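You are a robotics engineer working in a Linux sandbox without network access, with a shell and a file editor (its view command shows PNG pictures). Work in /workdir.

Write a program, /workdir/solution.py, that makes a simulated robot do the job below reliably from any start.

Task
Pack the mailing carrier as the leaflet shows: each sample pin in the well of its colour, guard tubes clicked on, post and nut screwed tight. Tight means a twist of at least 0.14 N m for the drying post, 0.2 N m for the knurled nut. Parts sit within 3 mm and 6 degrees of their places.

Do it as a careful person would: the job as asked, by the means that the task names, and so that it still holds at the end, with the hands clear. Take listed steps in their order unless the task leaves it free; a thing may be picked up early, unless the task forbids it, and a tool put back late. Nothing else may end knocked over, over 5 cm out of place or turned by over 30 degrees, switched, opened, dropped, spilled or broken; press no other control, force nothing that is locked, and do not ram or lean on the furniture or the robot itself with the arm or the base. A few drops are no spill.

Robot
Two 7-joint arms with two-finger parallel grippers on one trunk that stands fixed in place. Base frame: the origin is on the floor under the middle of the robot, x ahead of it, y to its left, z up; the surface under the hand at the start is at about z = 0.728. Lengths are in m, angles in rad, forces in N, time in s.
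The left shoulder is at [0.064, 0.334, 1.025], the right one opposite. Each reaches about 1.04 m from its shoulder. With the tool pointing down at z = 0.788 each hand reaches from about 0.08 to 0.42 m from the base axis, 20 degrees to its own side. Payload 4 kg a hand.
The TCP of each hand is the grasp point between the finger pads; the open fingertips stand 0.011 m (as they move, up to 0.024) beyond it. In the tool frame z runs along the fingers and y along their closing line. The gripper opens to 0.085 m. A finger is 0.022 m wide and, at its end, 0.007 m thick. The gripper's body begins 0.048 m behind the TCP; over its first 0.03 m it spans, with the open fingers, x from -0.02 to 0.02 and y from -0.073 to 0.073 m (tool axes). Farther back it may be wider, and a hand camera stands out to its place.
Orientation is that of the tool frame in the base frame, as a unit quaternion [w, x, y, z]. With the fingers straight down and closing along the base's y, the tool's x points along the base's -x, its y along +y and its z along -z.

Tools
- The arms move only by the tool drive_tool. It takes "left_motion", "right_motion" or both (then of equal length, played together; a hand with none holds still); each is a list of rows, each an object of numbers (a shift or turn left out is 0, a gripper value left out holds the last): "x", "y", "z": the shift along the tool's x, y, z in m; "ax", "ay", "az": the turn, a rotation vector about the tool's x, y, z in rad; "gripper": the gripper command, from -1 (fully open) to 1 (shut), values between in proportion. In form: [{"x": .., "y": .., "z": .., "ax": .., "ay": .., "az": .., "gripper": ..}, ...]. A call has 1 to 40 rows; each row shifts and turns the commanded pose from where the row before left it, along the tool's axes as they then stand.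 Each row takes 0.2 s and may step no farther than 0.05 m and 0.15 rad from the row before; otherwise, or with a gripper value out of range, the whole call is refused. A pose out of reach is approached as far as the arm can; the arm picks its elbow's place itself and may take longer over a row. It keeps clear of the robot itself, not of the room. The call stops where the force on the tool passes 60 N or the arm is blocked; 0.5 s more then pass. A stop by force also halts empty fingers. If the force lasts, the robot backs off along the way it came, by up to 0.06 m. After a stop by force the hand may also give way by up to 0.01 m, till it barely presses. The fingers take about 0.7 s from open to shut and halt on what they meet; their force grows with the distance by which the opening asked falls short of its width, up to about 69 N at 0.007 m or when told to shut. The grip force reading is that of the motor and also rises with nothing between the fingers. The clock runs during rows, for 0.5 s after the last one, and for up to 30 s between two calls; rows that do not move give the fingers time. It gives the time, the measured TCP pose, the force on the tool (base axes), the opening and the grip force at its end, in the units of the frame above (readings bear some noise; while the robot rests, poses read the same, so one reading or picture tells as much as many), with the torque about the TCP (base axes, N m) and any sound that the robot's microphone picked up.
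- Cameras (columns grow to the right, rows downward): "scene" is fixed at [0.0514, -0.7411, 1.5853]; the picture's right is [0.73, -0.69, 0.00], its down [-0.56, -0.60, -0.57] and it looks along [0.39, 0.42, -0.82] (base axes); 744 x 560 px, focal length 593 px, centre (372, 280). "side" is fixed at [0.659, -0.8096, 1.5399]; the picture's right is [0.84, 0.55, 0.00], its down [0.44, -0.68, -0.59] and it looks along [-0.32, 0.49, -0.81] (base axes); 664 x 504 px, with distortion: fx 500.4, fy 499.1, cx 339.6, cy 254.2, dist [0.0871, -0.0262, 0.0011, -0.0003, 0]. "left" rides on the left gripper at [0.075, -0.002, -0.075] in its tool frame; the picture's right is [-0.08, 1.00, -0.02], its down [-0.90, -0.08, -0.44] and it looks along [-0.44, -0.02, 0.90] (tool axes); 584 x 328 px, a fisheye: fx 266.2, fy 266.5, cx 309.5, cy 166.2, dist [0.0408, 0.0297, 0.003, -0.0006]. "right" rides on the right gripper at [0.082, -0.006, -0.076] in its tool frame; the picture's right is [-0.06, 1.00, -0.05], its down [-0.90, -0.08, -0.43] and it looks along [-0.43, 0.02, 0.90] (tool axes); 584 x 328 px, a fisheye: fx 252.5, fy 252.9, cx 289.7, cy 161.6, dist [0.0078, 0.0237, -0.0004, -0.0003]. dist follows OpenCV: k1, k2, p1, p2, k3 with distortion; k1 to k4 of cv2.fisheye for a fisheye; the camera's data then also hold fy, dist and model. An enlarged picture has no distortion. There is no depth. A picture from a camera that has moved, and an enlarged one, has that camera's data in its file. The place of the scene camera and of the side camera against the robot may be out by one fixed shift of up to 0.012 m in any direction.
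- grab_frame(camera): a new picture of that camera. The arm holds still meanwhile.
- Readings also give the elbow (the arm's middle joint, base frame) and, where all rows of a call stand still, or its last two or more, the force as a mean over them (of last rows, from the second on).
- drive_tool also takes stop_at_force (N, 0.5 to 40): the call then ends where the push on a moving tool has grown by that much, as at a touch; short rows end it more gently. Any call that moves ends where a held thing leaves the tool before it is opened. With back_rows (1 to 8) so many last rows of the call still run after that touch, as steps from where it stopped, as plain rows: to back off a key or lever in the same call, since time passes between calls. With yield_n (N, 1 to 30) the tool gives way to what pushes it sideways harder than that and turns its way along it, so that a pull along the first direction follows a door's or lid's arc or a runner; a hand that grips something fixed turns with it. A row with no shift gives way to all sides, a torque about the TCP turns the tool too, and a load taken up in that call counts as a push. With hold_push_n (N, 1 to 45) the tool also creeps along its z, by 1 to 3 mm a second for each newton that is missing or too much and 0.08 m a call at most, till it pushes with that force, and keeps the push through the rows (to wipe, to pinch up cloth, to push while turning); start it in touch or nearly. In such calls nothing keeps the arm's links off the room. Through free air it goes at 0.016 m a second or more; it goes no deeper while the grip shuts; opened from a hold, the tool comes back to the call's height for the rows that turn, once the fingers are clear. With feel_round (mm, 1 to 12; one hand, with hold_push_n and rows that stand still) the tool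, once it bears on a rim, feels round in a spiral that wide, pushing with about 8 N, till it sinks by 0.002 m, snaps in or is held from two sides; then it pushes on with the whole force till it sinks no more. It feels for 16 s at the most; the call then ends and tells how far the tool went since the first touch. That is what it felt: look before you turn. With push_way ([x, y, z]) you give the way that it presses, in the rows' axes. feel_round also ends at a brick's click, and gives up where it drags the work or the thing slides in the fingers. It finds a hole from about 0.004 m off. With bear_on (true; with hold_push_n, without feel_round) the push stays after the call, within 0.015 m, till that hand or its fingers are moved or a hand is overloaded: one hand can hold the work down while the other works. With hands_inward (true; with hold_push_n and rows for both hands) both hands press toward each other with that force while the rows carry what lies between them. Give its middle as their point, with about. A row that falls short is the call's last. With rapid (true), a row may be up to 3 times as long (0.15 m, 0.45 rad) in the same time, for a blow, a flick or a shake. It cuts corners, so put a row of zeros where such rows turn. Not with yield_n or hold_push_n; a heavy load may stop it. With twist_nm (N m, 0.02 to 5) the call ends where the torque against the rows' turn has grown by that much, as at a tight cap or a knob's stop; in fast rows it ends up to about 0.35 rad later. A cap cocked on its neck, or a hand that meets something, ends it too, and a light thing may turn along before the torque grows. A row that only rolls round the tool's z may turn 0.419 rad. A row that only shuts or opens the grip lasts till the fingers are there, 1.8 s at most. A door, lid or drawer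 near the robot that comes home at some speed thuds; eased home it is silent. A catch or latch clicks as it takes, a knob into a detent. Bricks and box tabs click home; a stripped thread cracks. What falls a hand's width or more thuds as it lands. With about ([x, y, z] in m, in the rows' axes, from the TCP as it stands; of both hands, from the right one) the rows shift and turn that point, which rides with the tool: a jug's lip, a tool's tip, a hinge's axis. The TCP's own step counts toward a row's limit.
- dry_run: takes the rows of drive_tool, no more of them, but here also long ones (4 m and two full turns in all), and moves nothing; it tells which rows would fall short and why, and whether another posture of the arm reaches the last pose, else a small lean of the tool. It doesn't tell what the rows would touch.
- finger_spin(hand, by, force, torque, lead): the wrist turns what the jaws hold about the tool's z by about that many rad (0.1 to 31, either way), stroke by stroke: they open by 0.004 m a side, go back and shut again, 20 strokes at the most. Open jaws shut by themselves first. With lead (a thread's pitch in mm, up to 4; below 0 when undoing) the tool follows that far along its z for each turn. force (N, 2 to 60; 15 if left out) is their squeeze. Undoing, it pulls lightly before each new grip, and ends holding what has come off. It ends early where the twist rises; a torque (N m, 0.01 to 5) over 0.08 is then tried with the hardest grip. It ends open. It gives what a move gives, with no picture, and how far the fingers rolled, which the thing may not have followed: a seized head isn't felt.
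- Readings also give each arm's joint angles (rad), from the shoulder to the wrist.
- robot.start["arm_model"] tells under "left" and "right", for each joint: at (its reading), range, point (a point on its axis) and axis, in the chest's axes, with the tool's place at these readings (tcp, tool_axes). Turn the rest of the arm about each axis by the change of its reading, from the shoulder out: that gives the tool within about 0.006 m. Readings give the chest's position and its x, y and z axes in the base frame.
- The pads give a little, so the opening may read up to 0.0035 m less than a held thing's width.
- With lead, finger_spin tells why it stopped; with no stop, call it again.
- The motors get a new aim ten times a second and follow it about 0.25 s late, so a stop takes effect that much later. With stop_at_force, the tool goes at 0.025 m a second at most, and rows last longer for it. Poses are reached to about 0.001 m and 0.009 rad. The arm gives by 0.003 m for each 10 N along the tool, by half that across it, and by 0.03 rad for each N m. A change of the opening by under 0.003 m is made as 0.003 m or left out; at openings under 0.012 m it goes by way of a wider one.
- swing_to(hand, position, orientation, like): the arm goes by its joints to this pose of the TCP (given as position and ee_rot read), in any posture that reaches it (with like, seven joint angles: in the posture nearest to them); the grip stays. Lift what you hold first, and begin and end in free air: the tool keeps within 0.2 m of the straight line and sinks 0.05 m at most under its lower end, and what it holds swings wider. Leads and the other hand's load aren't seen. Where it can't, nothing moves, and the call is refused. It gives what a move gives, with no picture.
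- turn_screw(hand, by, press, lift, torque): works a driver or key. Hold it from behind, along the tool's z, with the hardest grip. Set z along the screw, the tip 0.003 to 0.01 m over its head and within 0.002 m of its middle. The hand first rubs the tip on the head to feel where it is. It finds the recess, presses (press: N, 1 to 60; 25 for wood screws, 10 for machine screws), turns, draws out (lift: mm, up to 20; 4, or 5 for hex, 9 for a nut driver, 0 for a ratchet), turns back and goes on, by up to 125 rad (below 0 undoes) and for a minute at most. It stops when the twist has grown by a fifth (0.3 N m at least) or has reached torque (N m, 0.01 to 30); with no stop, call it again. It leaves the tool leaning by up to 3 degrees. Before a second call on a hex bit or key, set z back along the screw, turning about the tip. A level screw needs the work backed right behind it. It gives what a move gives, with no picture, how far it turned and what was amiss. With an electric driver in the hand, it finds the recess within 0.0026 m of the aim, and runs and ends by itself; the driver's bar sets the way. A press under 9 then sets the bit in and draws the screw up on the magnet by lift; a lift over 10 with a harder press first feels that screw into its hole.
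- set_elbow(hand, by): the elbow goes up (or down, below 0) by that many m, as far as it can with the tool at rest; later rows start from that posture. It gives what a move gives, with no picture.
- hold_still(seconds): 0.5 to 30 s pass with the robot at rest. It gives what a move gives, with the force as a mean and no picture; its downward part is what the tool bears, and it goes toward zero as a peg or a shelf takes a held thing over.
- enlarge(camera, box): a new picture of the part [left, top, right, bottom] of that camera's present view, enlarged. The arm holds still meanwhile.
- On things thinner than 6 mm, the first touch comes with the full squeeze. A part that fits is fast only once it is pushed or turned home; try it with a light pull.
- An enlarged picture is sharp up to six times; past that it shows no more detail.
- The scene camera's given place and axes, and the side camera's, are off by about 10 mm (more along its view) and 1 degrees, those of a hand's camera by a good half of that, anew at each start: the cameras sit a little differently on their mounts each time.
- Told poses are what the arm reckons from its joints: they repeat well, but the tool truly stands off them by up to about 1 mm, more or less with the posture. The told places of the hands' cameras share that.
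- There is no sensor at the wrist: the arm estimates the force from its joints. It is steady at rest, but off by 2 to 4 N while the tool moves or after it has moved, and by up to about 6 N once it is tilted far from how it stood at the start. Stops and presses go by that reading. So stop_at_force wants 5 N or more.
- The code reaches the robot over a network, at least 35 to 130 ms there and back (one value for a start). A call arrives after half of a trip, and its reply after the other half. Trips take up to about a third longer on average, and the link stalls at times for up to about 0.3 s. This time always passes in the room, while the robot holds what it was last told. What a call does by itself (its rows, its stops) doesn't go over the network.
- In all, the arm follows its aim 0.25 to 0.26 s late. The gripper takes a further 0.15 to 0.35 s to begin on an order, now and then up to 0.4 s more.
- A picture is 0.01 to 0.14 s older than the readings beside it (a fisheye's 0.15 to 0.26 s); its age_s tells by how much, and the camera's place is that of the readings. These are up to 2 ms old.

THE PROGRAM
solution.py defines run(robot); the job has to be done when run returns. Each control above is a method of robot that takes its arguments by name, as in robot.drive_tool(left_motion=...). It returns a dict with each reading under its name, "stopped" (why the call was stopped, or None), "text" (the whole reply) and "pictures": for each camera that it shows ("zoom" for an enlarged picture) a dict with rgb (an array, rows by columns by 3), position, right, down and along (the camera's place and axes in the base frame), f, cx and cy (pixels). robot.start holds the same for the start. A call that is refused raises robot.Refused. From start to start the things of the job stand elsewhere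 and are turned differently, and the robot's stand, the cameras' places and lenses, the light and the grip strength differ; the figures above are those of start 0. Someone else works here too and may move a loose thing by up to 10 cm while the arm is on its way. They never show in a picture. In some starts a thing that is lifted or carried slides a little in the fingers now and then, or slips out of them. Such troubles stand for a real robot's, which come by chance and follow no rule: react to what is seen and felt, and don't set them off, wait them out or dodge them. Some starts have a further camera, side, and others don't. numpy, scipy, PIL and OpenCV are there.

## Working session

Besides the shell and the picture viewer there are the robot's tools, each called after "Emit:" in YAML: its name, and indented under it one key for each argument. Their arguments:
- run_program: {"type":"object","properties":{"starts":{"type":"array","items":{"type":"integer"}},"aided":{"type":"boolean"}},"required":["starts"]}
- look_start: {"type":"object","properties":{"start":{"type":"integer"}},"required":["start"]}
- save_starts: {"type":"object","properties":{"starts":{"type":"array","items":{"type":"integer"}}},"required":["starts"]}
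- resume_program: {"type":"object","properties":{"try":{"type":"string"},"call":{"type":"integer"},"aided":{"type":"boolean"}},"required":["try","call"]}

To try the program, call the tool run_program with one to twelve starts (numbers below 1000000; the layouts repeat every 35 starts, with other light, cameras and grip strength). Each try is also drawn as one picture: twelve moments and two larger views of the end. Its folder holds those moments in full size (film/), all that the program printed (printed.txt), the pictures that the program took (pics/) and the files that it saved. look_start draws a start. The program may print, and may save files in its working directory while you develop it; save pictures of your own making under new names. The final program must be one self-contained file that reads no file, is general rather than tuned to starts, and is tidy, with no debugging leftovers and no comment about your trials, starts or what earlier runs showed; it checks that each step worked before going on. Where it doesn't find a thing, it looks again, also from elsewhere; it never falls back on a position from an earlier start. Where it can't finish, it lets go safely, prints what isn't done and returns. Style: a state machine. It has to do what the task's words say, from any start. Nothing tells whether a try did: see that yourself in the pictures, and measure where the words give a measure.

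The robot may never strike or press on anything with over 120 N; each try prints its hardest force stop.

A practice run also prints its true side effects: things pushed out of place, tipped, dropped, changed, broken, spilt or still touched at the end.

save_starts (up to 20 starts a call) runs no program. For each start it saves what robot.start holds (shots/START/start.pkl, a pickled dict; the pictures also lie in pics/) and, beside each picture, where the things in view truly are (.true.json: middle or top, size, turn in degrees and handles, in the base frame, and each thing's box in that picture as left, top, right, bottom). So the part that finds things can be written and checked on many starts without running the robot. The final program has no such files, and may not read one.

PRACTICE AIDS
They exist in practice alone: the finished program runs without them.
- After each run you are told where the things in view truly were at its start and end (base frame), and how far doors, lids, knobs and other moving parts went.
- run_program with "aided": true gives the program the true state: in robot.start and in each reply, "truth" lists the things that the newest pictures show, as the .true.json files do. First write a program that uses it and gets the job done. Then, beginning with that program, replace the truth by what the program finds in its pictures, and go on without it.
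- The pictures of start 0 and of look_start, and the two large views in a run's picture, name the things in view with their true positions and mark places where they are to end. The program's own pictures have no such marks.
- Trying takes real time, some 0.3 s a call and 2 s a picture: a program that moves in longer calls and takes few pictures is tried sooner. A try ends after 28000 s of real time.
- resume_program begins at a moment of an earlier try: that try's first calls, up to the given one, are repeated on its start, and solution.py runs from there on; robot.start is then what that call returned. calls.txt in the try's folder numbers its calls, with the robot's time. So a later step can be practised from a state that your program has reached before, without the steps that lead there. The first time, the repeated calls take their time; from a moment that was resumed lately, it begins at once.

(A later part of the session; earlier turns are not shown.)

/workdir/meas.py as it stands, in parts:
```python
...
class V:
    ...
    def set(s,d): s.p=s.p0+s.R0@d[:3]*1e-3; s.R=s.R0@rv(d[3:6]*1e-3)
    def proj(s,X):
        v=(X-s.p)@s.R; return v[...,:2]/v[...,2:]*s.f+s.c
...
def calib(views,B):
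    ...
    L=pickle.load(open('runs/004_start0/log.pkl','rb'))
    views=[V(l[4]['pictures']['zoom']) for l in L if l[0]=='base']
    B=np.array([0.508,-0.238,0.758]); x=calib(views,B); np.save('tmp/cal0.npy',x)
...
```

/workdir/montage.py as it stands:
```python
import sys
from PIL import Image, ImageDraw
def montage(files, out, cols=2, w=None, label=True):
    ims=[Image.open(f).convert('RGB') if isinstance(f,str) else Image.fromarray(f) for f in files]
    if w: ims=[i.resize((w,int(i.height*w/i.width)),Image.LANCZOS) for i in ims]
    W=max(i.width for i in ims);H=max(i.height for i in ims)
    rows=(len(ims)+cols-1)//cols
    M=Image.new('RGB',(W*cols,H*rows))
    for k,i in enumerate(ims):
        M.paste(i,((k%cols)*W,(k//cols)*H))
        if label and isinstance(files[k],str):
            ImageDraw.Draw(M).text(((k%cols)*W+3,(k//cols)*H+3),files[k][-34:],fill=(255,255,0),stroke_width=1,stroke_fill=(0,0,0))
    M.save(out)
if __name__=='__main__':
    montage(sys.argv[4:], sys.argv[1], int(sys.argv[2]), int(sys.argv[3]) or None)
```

View /workdir/tmp/m.png

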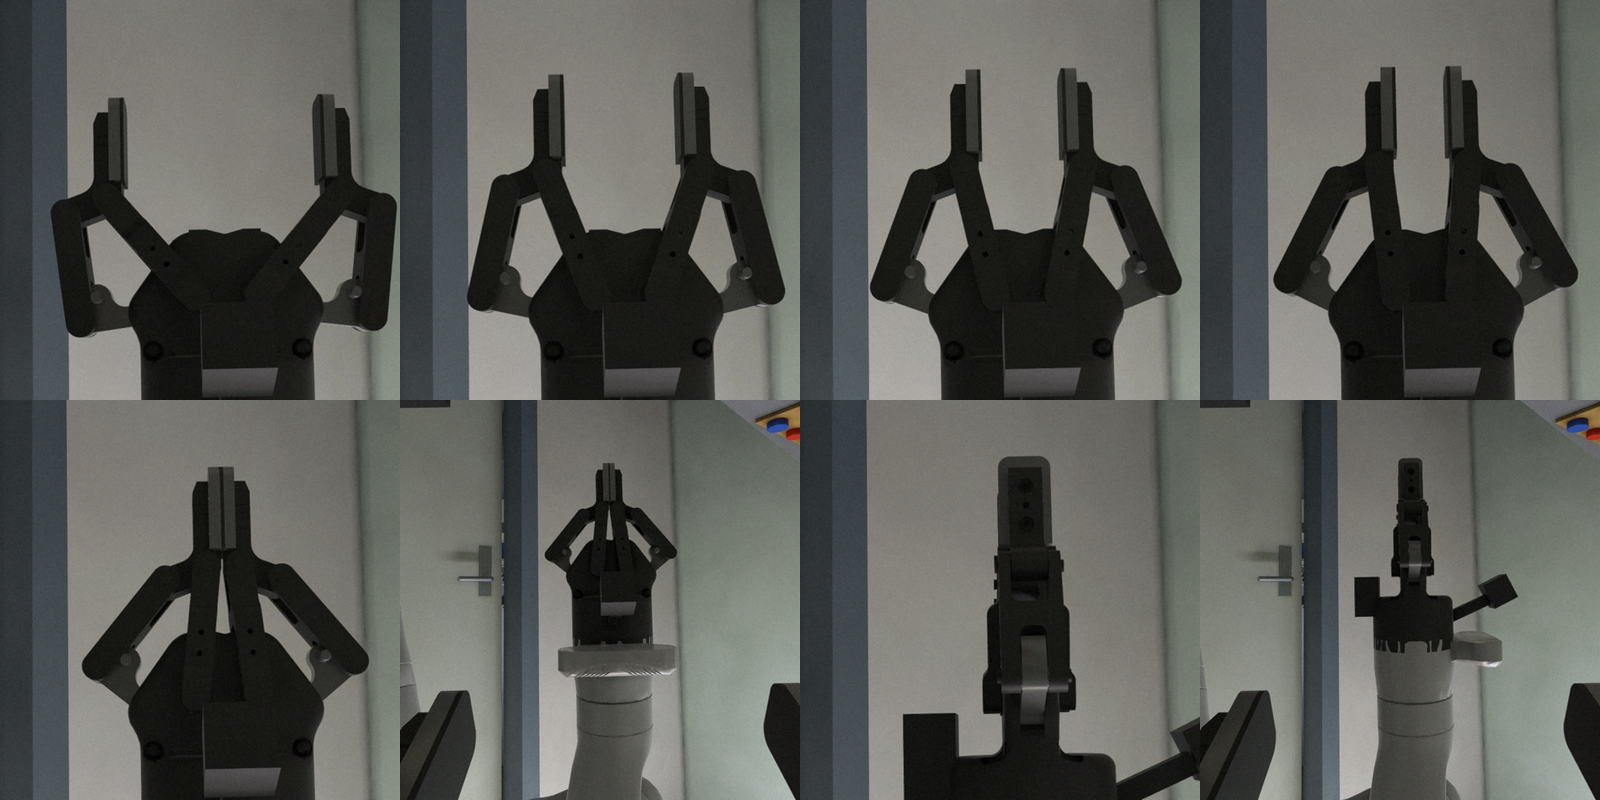

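View /workdir/tmp/m2.png

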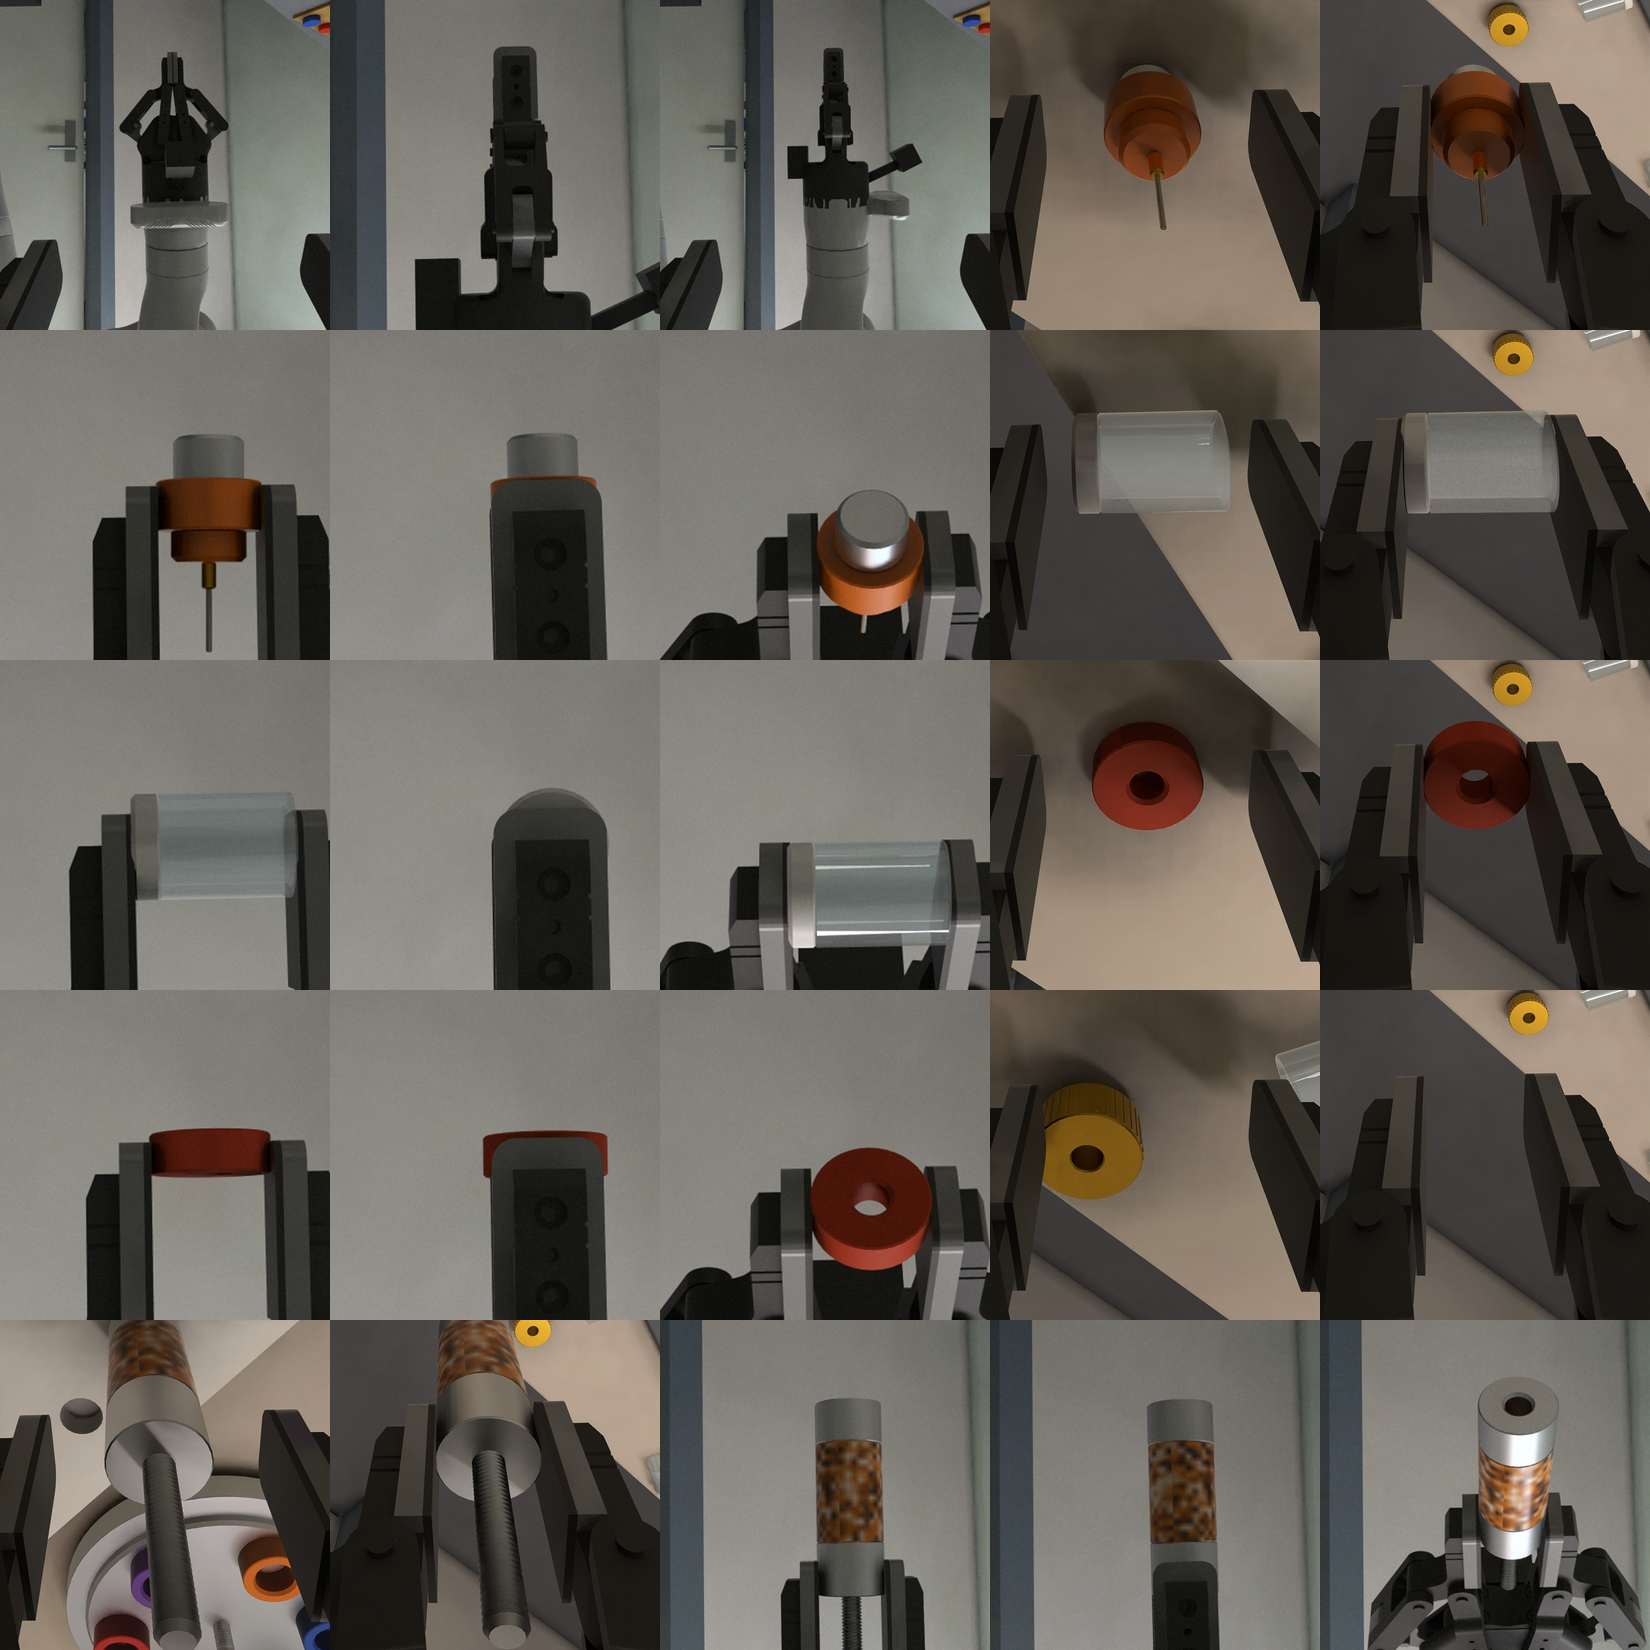

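```bash
cd /workdir; cat > tmp/m1.py <<'EOF'
import sys; sys.path.insert(0,'.')
from meas import *
L=pickle.load(open('runs/005_start4/log.pkl','rb'))
B=np.array([0.563,-0.004,0.764]); X={}
for h in 'lr':
    views=[V(l[4]['pictures']['zoom']) for l in L if l[0]==h+'base']
    X[h]=calib(views,B); np.save(f'tmp/cal4{h}.npy',X[h])
def plane(i,ax,lo,hi,z0,z1,s,g):
    v=V(L[i][4]['pictures']['zoom']); v.set(X['l']); p,R=L[i][0][-2:]
    a,z=np.meshgrid(np.arange(lo,hi,1/s),np.arange(z0,z1,1/s))
    u=v.proj(p+(a[...,None]*R[:,ax]+z[...,None]*R[:,2])*1e-3).astype(np.float32)
    im=cv2.remap(v.rgb,u[...,0],u[...,1],cv2.INTER_CUBIC); im=(255*(im/255.)**0.6).astype(np.uint8); o=im.copy()
    for k in range(-300,300,g):
        cv2.line(o,(int((k-lo)*s),0),(int((k-lo)*s),2000),(0,255,255)); cv2.line(o,(0,int((k-z0)*s)),(2000,int((k-z0)*s)),(0,255,255))
    im=cv2.addWeighted(im,.75,o,.25,0)
    for k in range(-300,300,g):
        cv2.putText(im,str(k),(int((k-lo)*s),10),0,.35,(255,0,0)); cv2.putText(im,str(k),(0,int((k-z0)*s)),0,.35,(255,0,0))
    return im
montage([plane(14,1,-80,80,-120,30,4,10),plane(18,0,-80,80,-120,30,4,10),plane(19,0,-100,130,-190,30,2.7,20)],'tmp/m.png',3)
montage([plane(22,1,-20,20,-15,40,14,5),plane(27,1,-22,22,-5,40,14,5),plane(39,1,-25,25,-30,95,7,5)],'tmp/m2.png',3)
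EOF
python3 tmp/m1.py | grep -v "^\[.*12.5  "
```

```text
[   -9.532    -4.022    -3.284    -1.713    -6.038    -7.423     0.033     0.943    -0.1   -3016.338    46.969    12.898     8.848] 0.8914131768760452
[   -9.546    -2.985    -3.592     1.845    -5.711    -5.88      0.027     0.899     0.195 -3017.529    46.883    12.948     8.955] 0.747628624341361
[   -9.539    -1.9      -1.976     5.305    -5.277   -12.302     0.021     0.847     0.368 -3010.97     46.49     12.862     9.017] 0.6565051288313799
[   -9.61     -1.024    -1.302     8.164    -4.666   -15.565     0.017     0.802     0.518 -3007.756    46.288    12.823     9.067] 0.5374568639138871
[   -9.525    -0.636    -1.426     9.565    -4.793   -14.427     0.02      0.771     0.516 -3009.043    46.28     12.867     9.095] 0.49022413505577844
view shift [-0.112  0.055  0.224] 0.22200709407199307
view shift [ 0.163 -0.056  0.332] 0.2558549785685229
view shift [ 0.125  0.14  -0.166] 0.3158096541271336
view shift [-0.003  0.015  0.042] 0.23233817795349476
view shift [-0.056  0.226 -0.496] 0.3351826628676793
view shift [-0.228  0.561  0.152] 0.5585572423207374
[   -0.051     3.741    -2.813     0.222    -5.79     -3.193     0.651     1.266     0.479 -3025.681    46.179    12.754     8.854] 0.639438233971955
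[    0.122     4.887    -0.567     4.167    -6.489    -3.473     0.639     1.259     0.689 -3025.354    45.631    12.658     8.922] 0.45195740594674816
[    0.181     5.628    -0.793     6.642    -6.765    -1.173     0.629     1.269     0.809 -3027.506    45.596    12.704     8.974] 0.35009464876265395
[    0.193     5.763    -0.54      7.112    -6.861    -0.118     0.623     1.279     0.791 -3028.464    45.542    12.73      8.97 ] 0.32220912055736606
[    0.243     5.936    -0.386     7.716    -7.137     1.962     0.614     1.295     0.797 -3030.547    45.506    12.754     8.962] 0.3061840844250837
view shift [-0.043  0.02   0.032] 0.22011214783221417
view shift [ 0.071 -0.069  0.032] 0.24431099360525235
view shift [-0.065  0.027 -0.175] 0.20689342098486863
view shift [-0.001 -0.006  0.034] 0.12118767141370701
view shift [-0.029 -0.282 -0.2  ] 0.2049719033311478
view shift [ 0.049  0.099 -0.067] 0.37011846005787047
```

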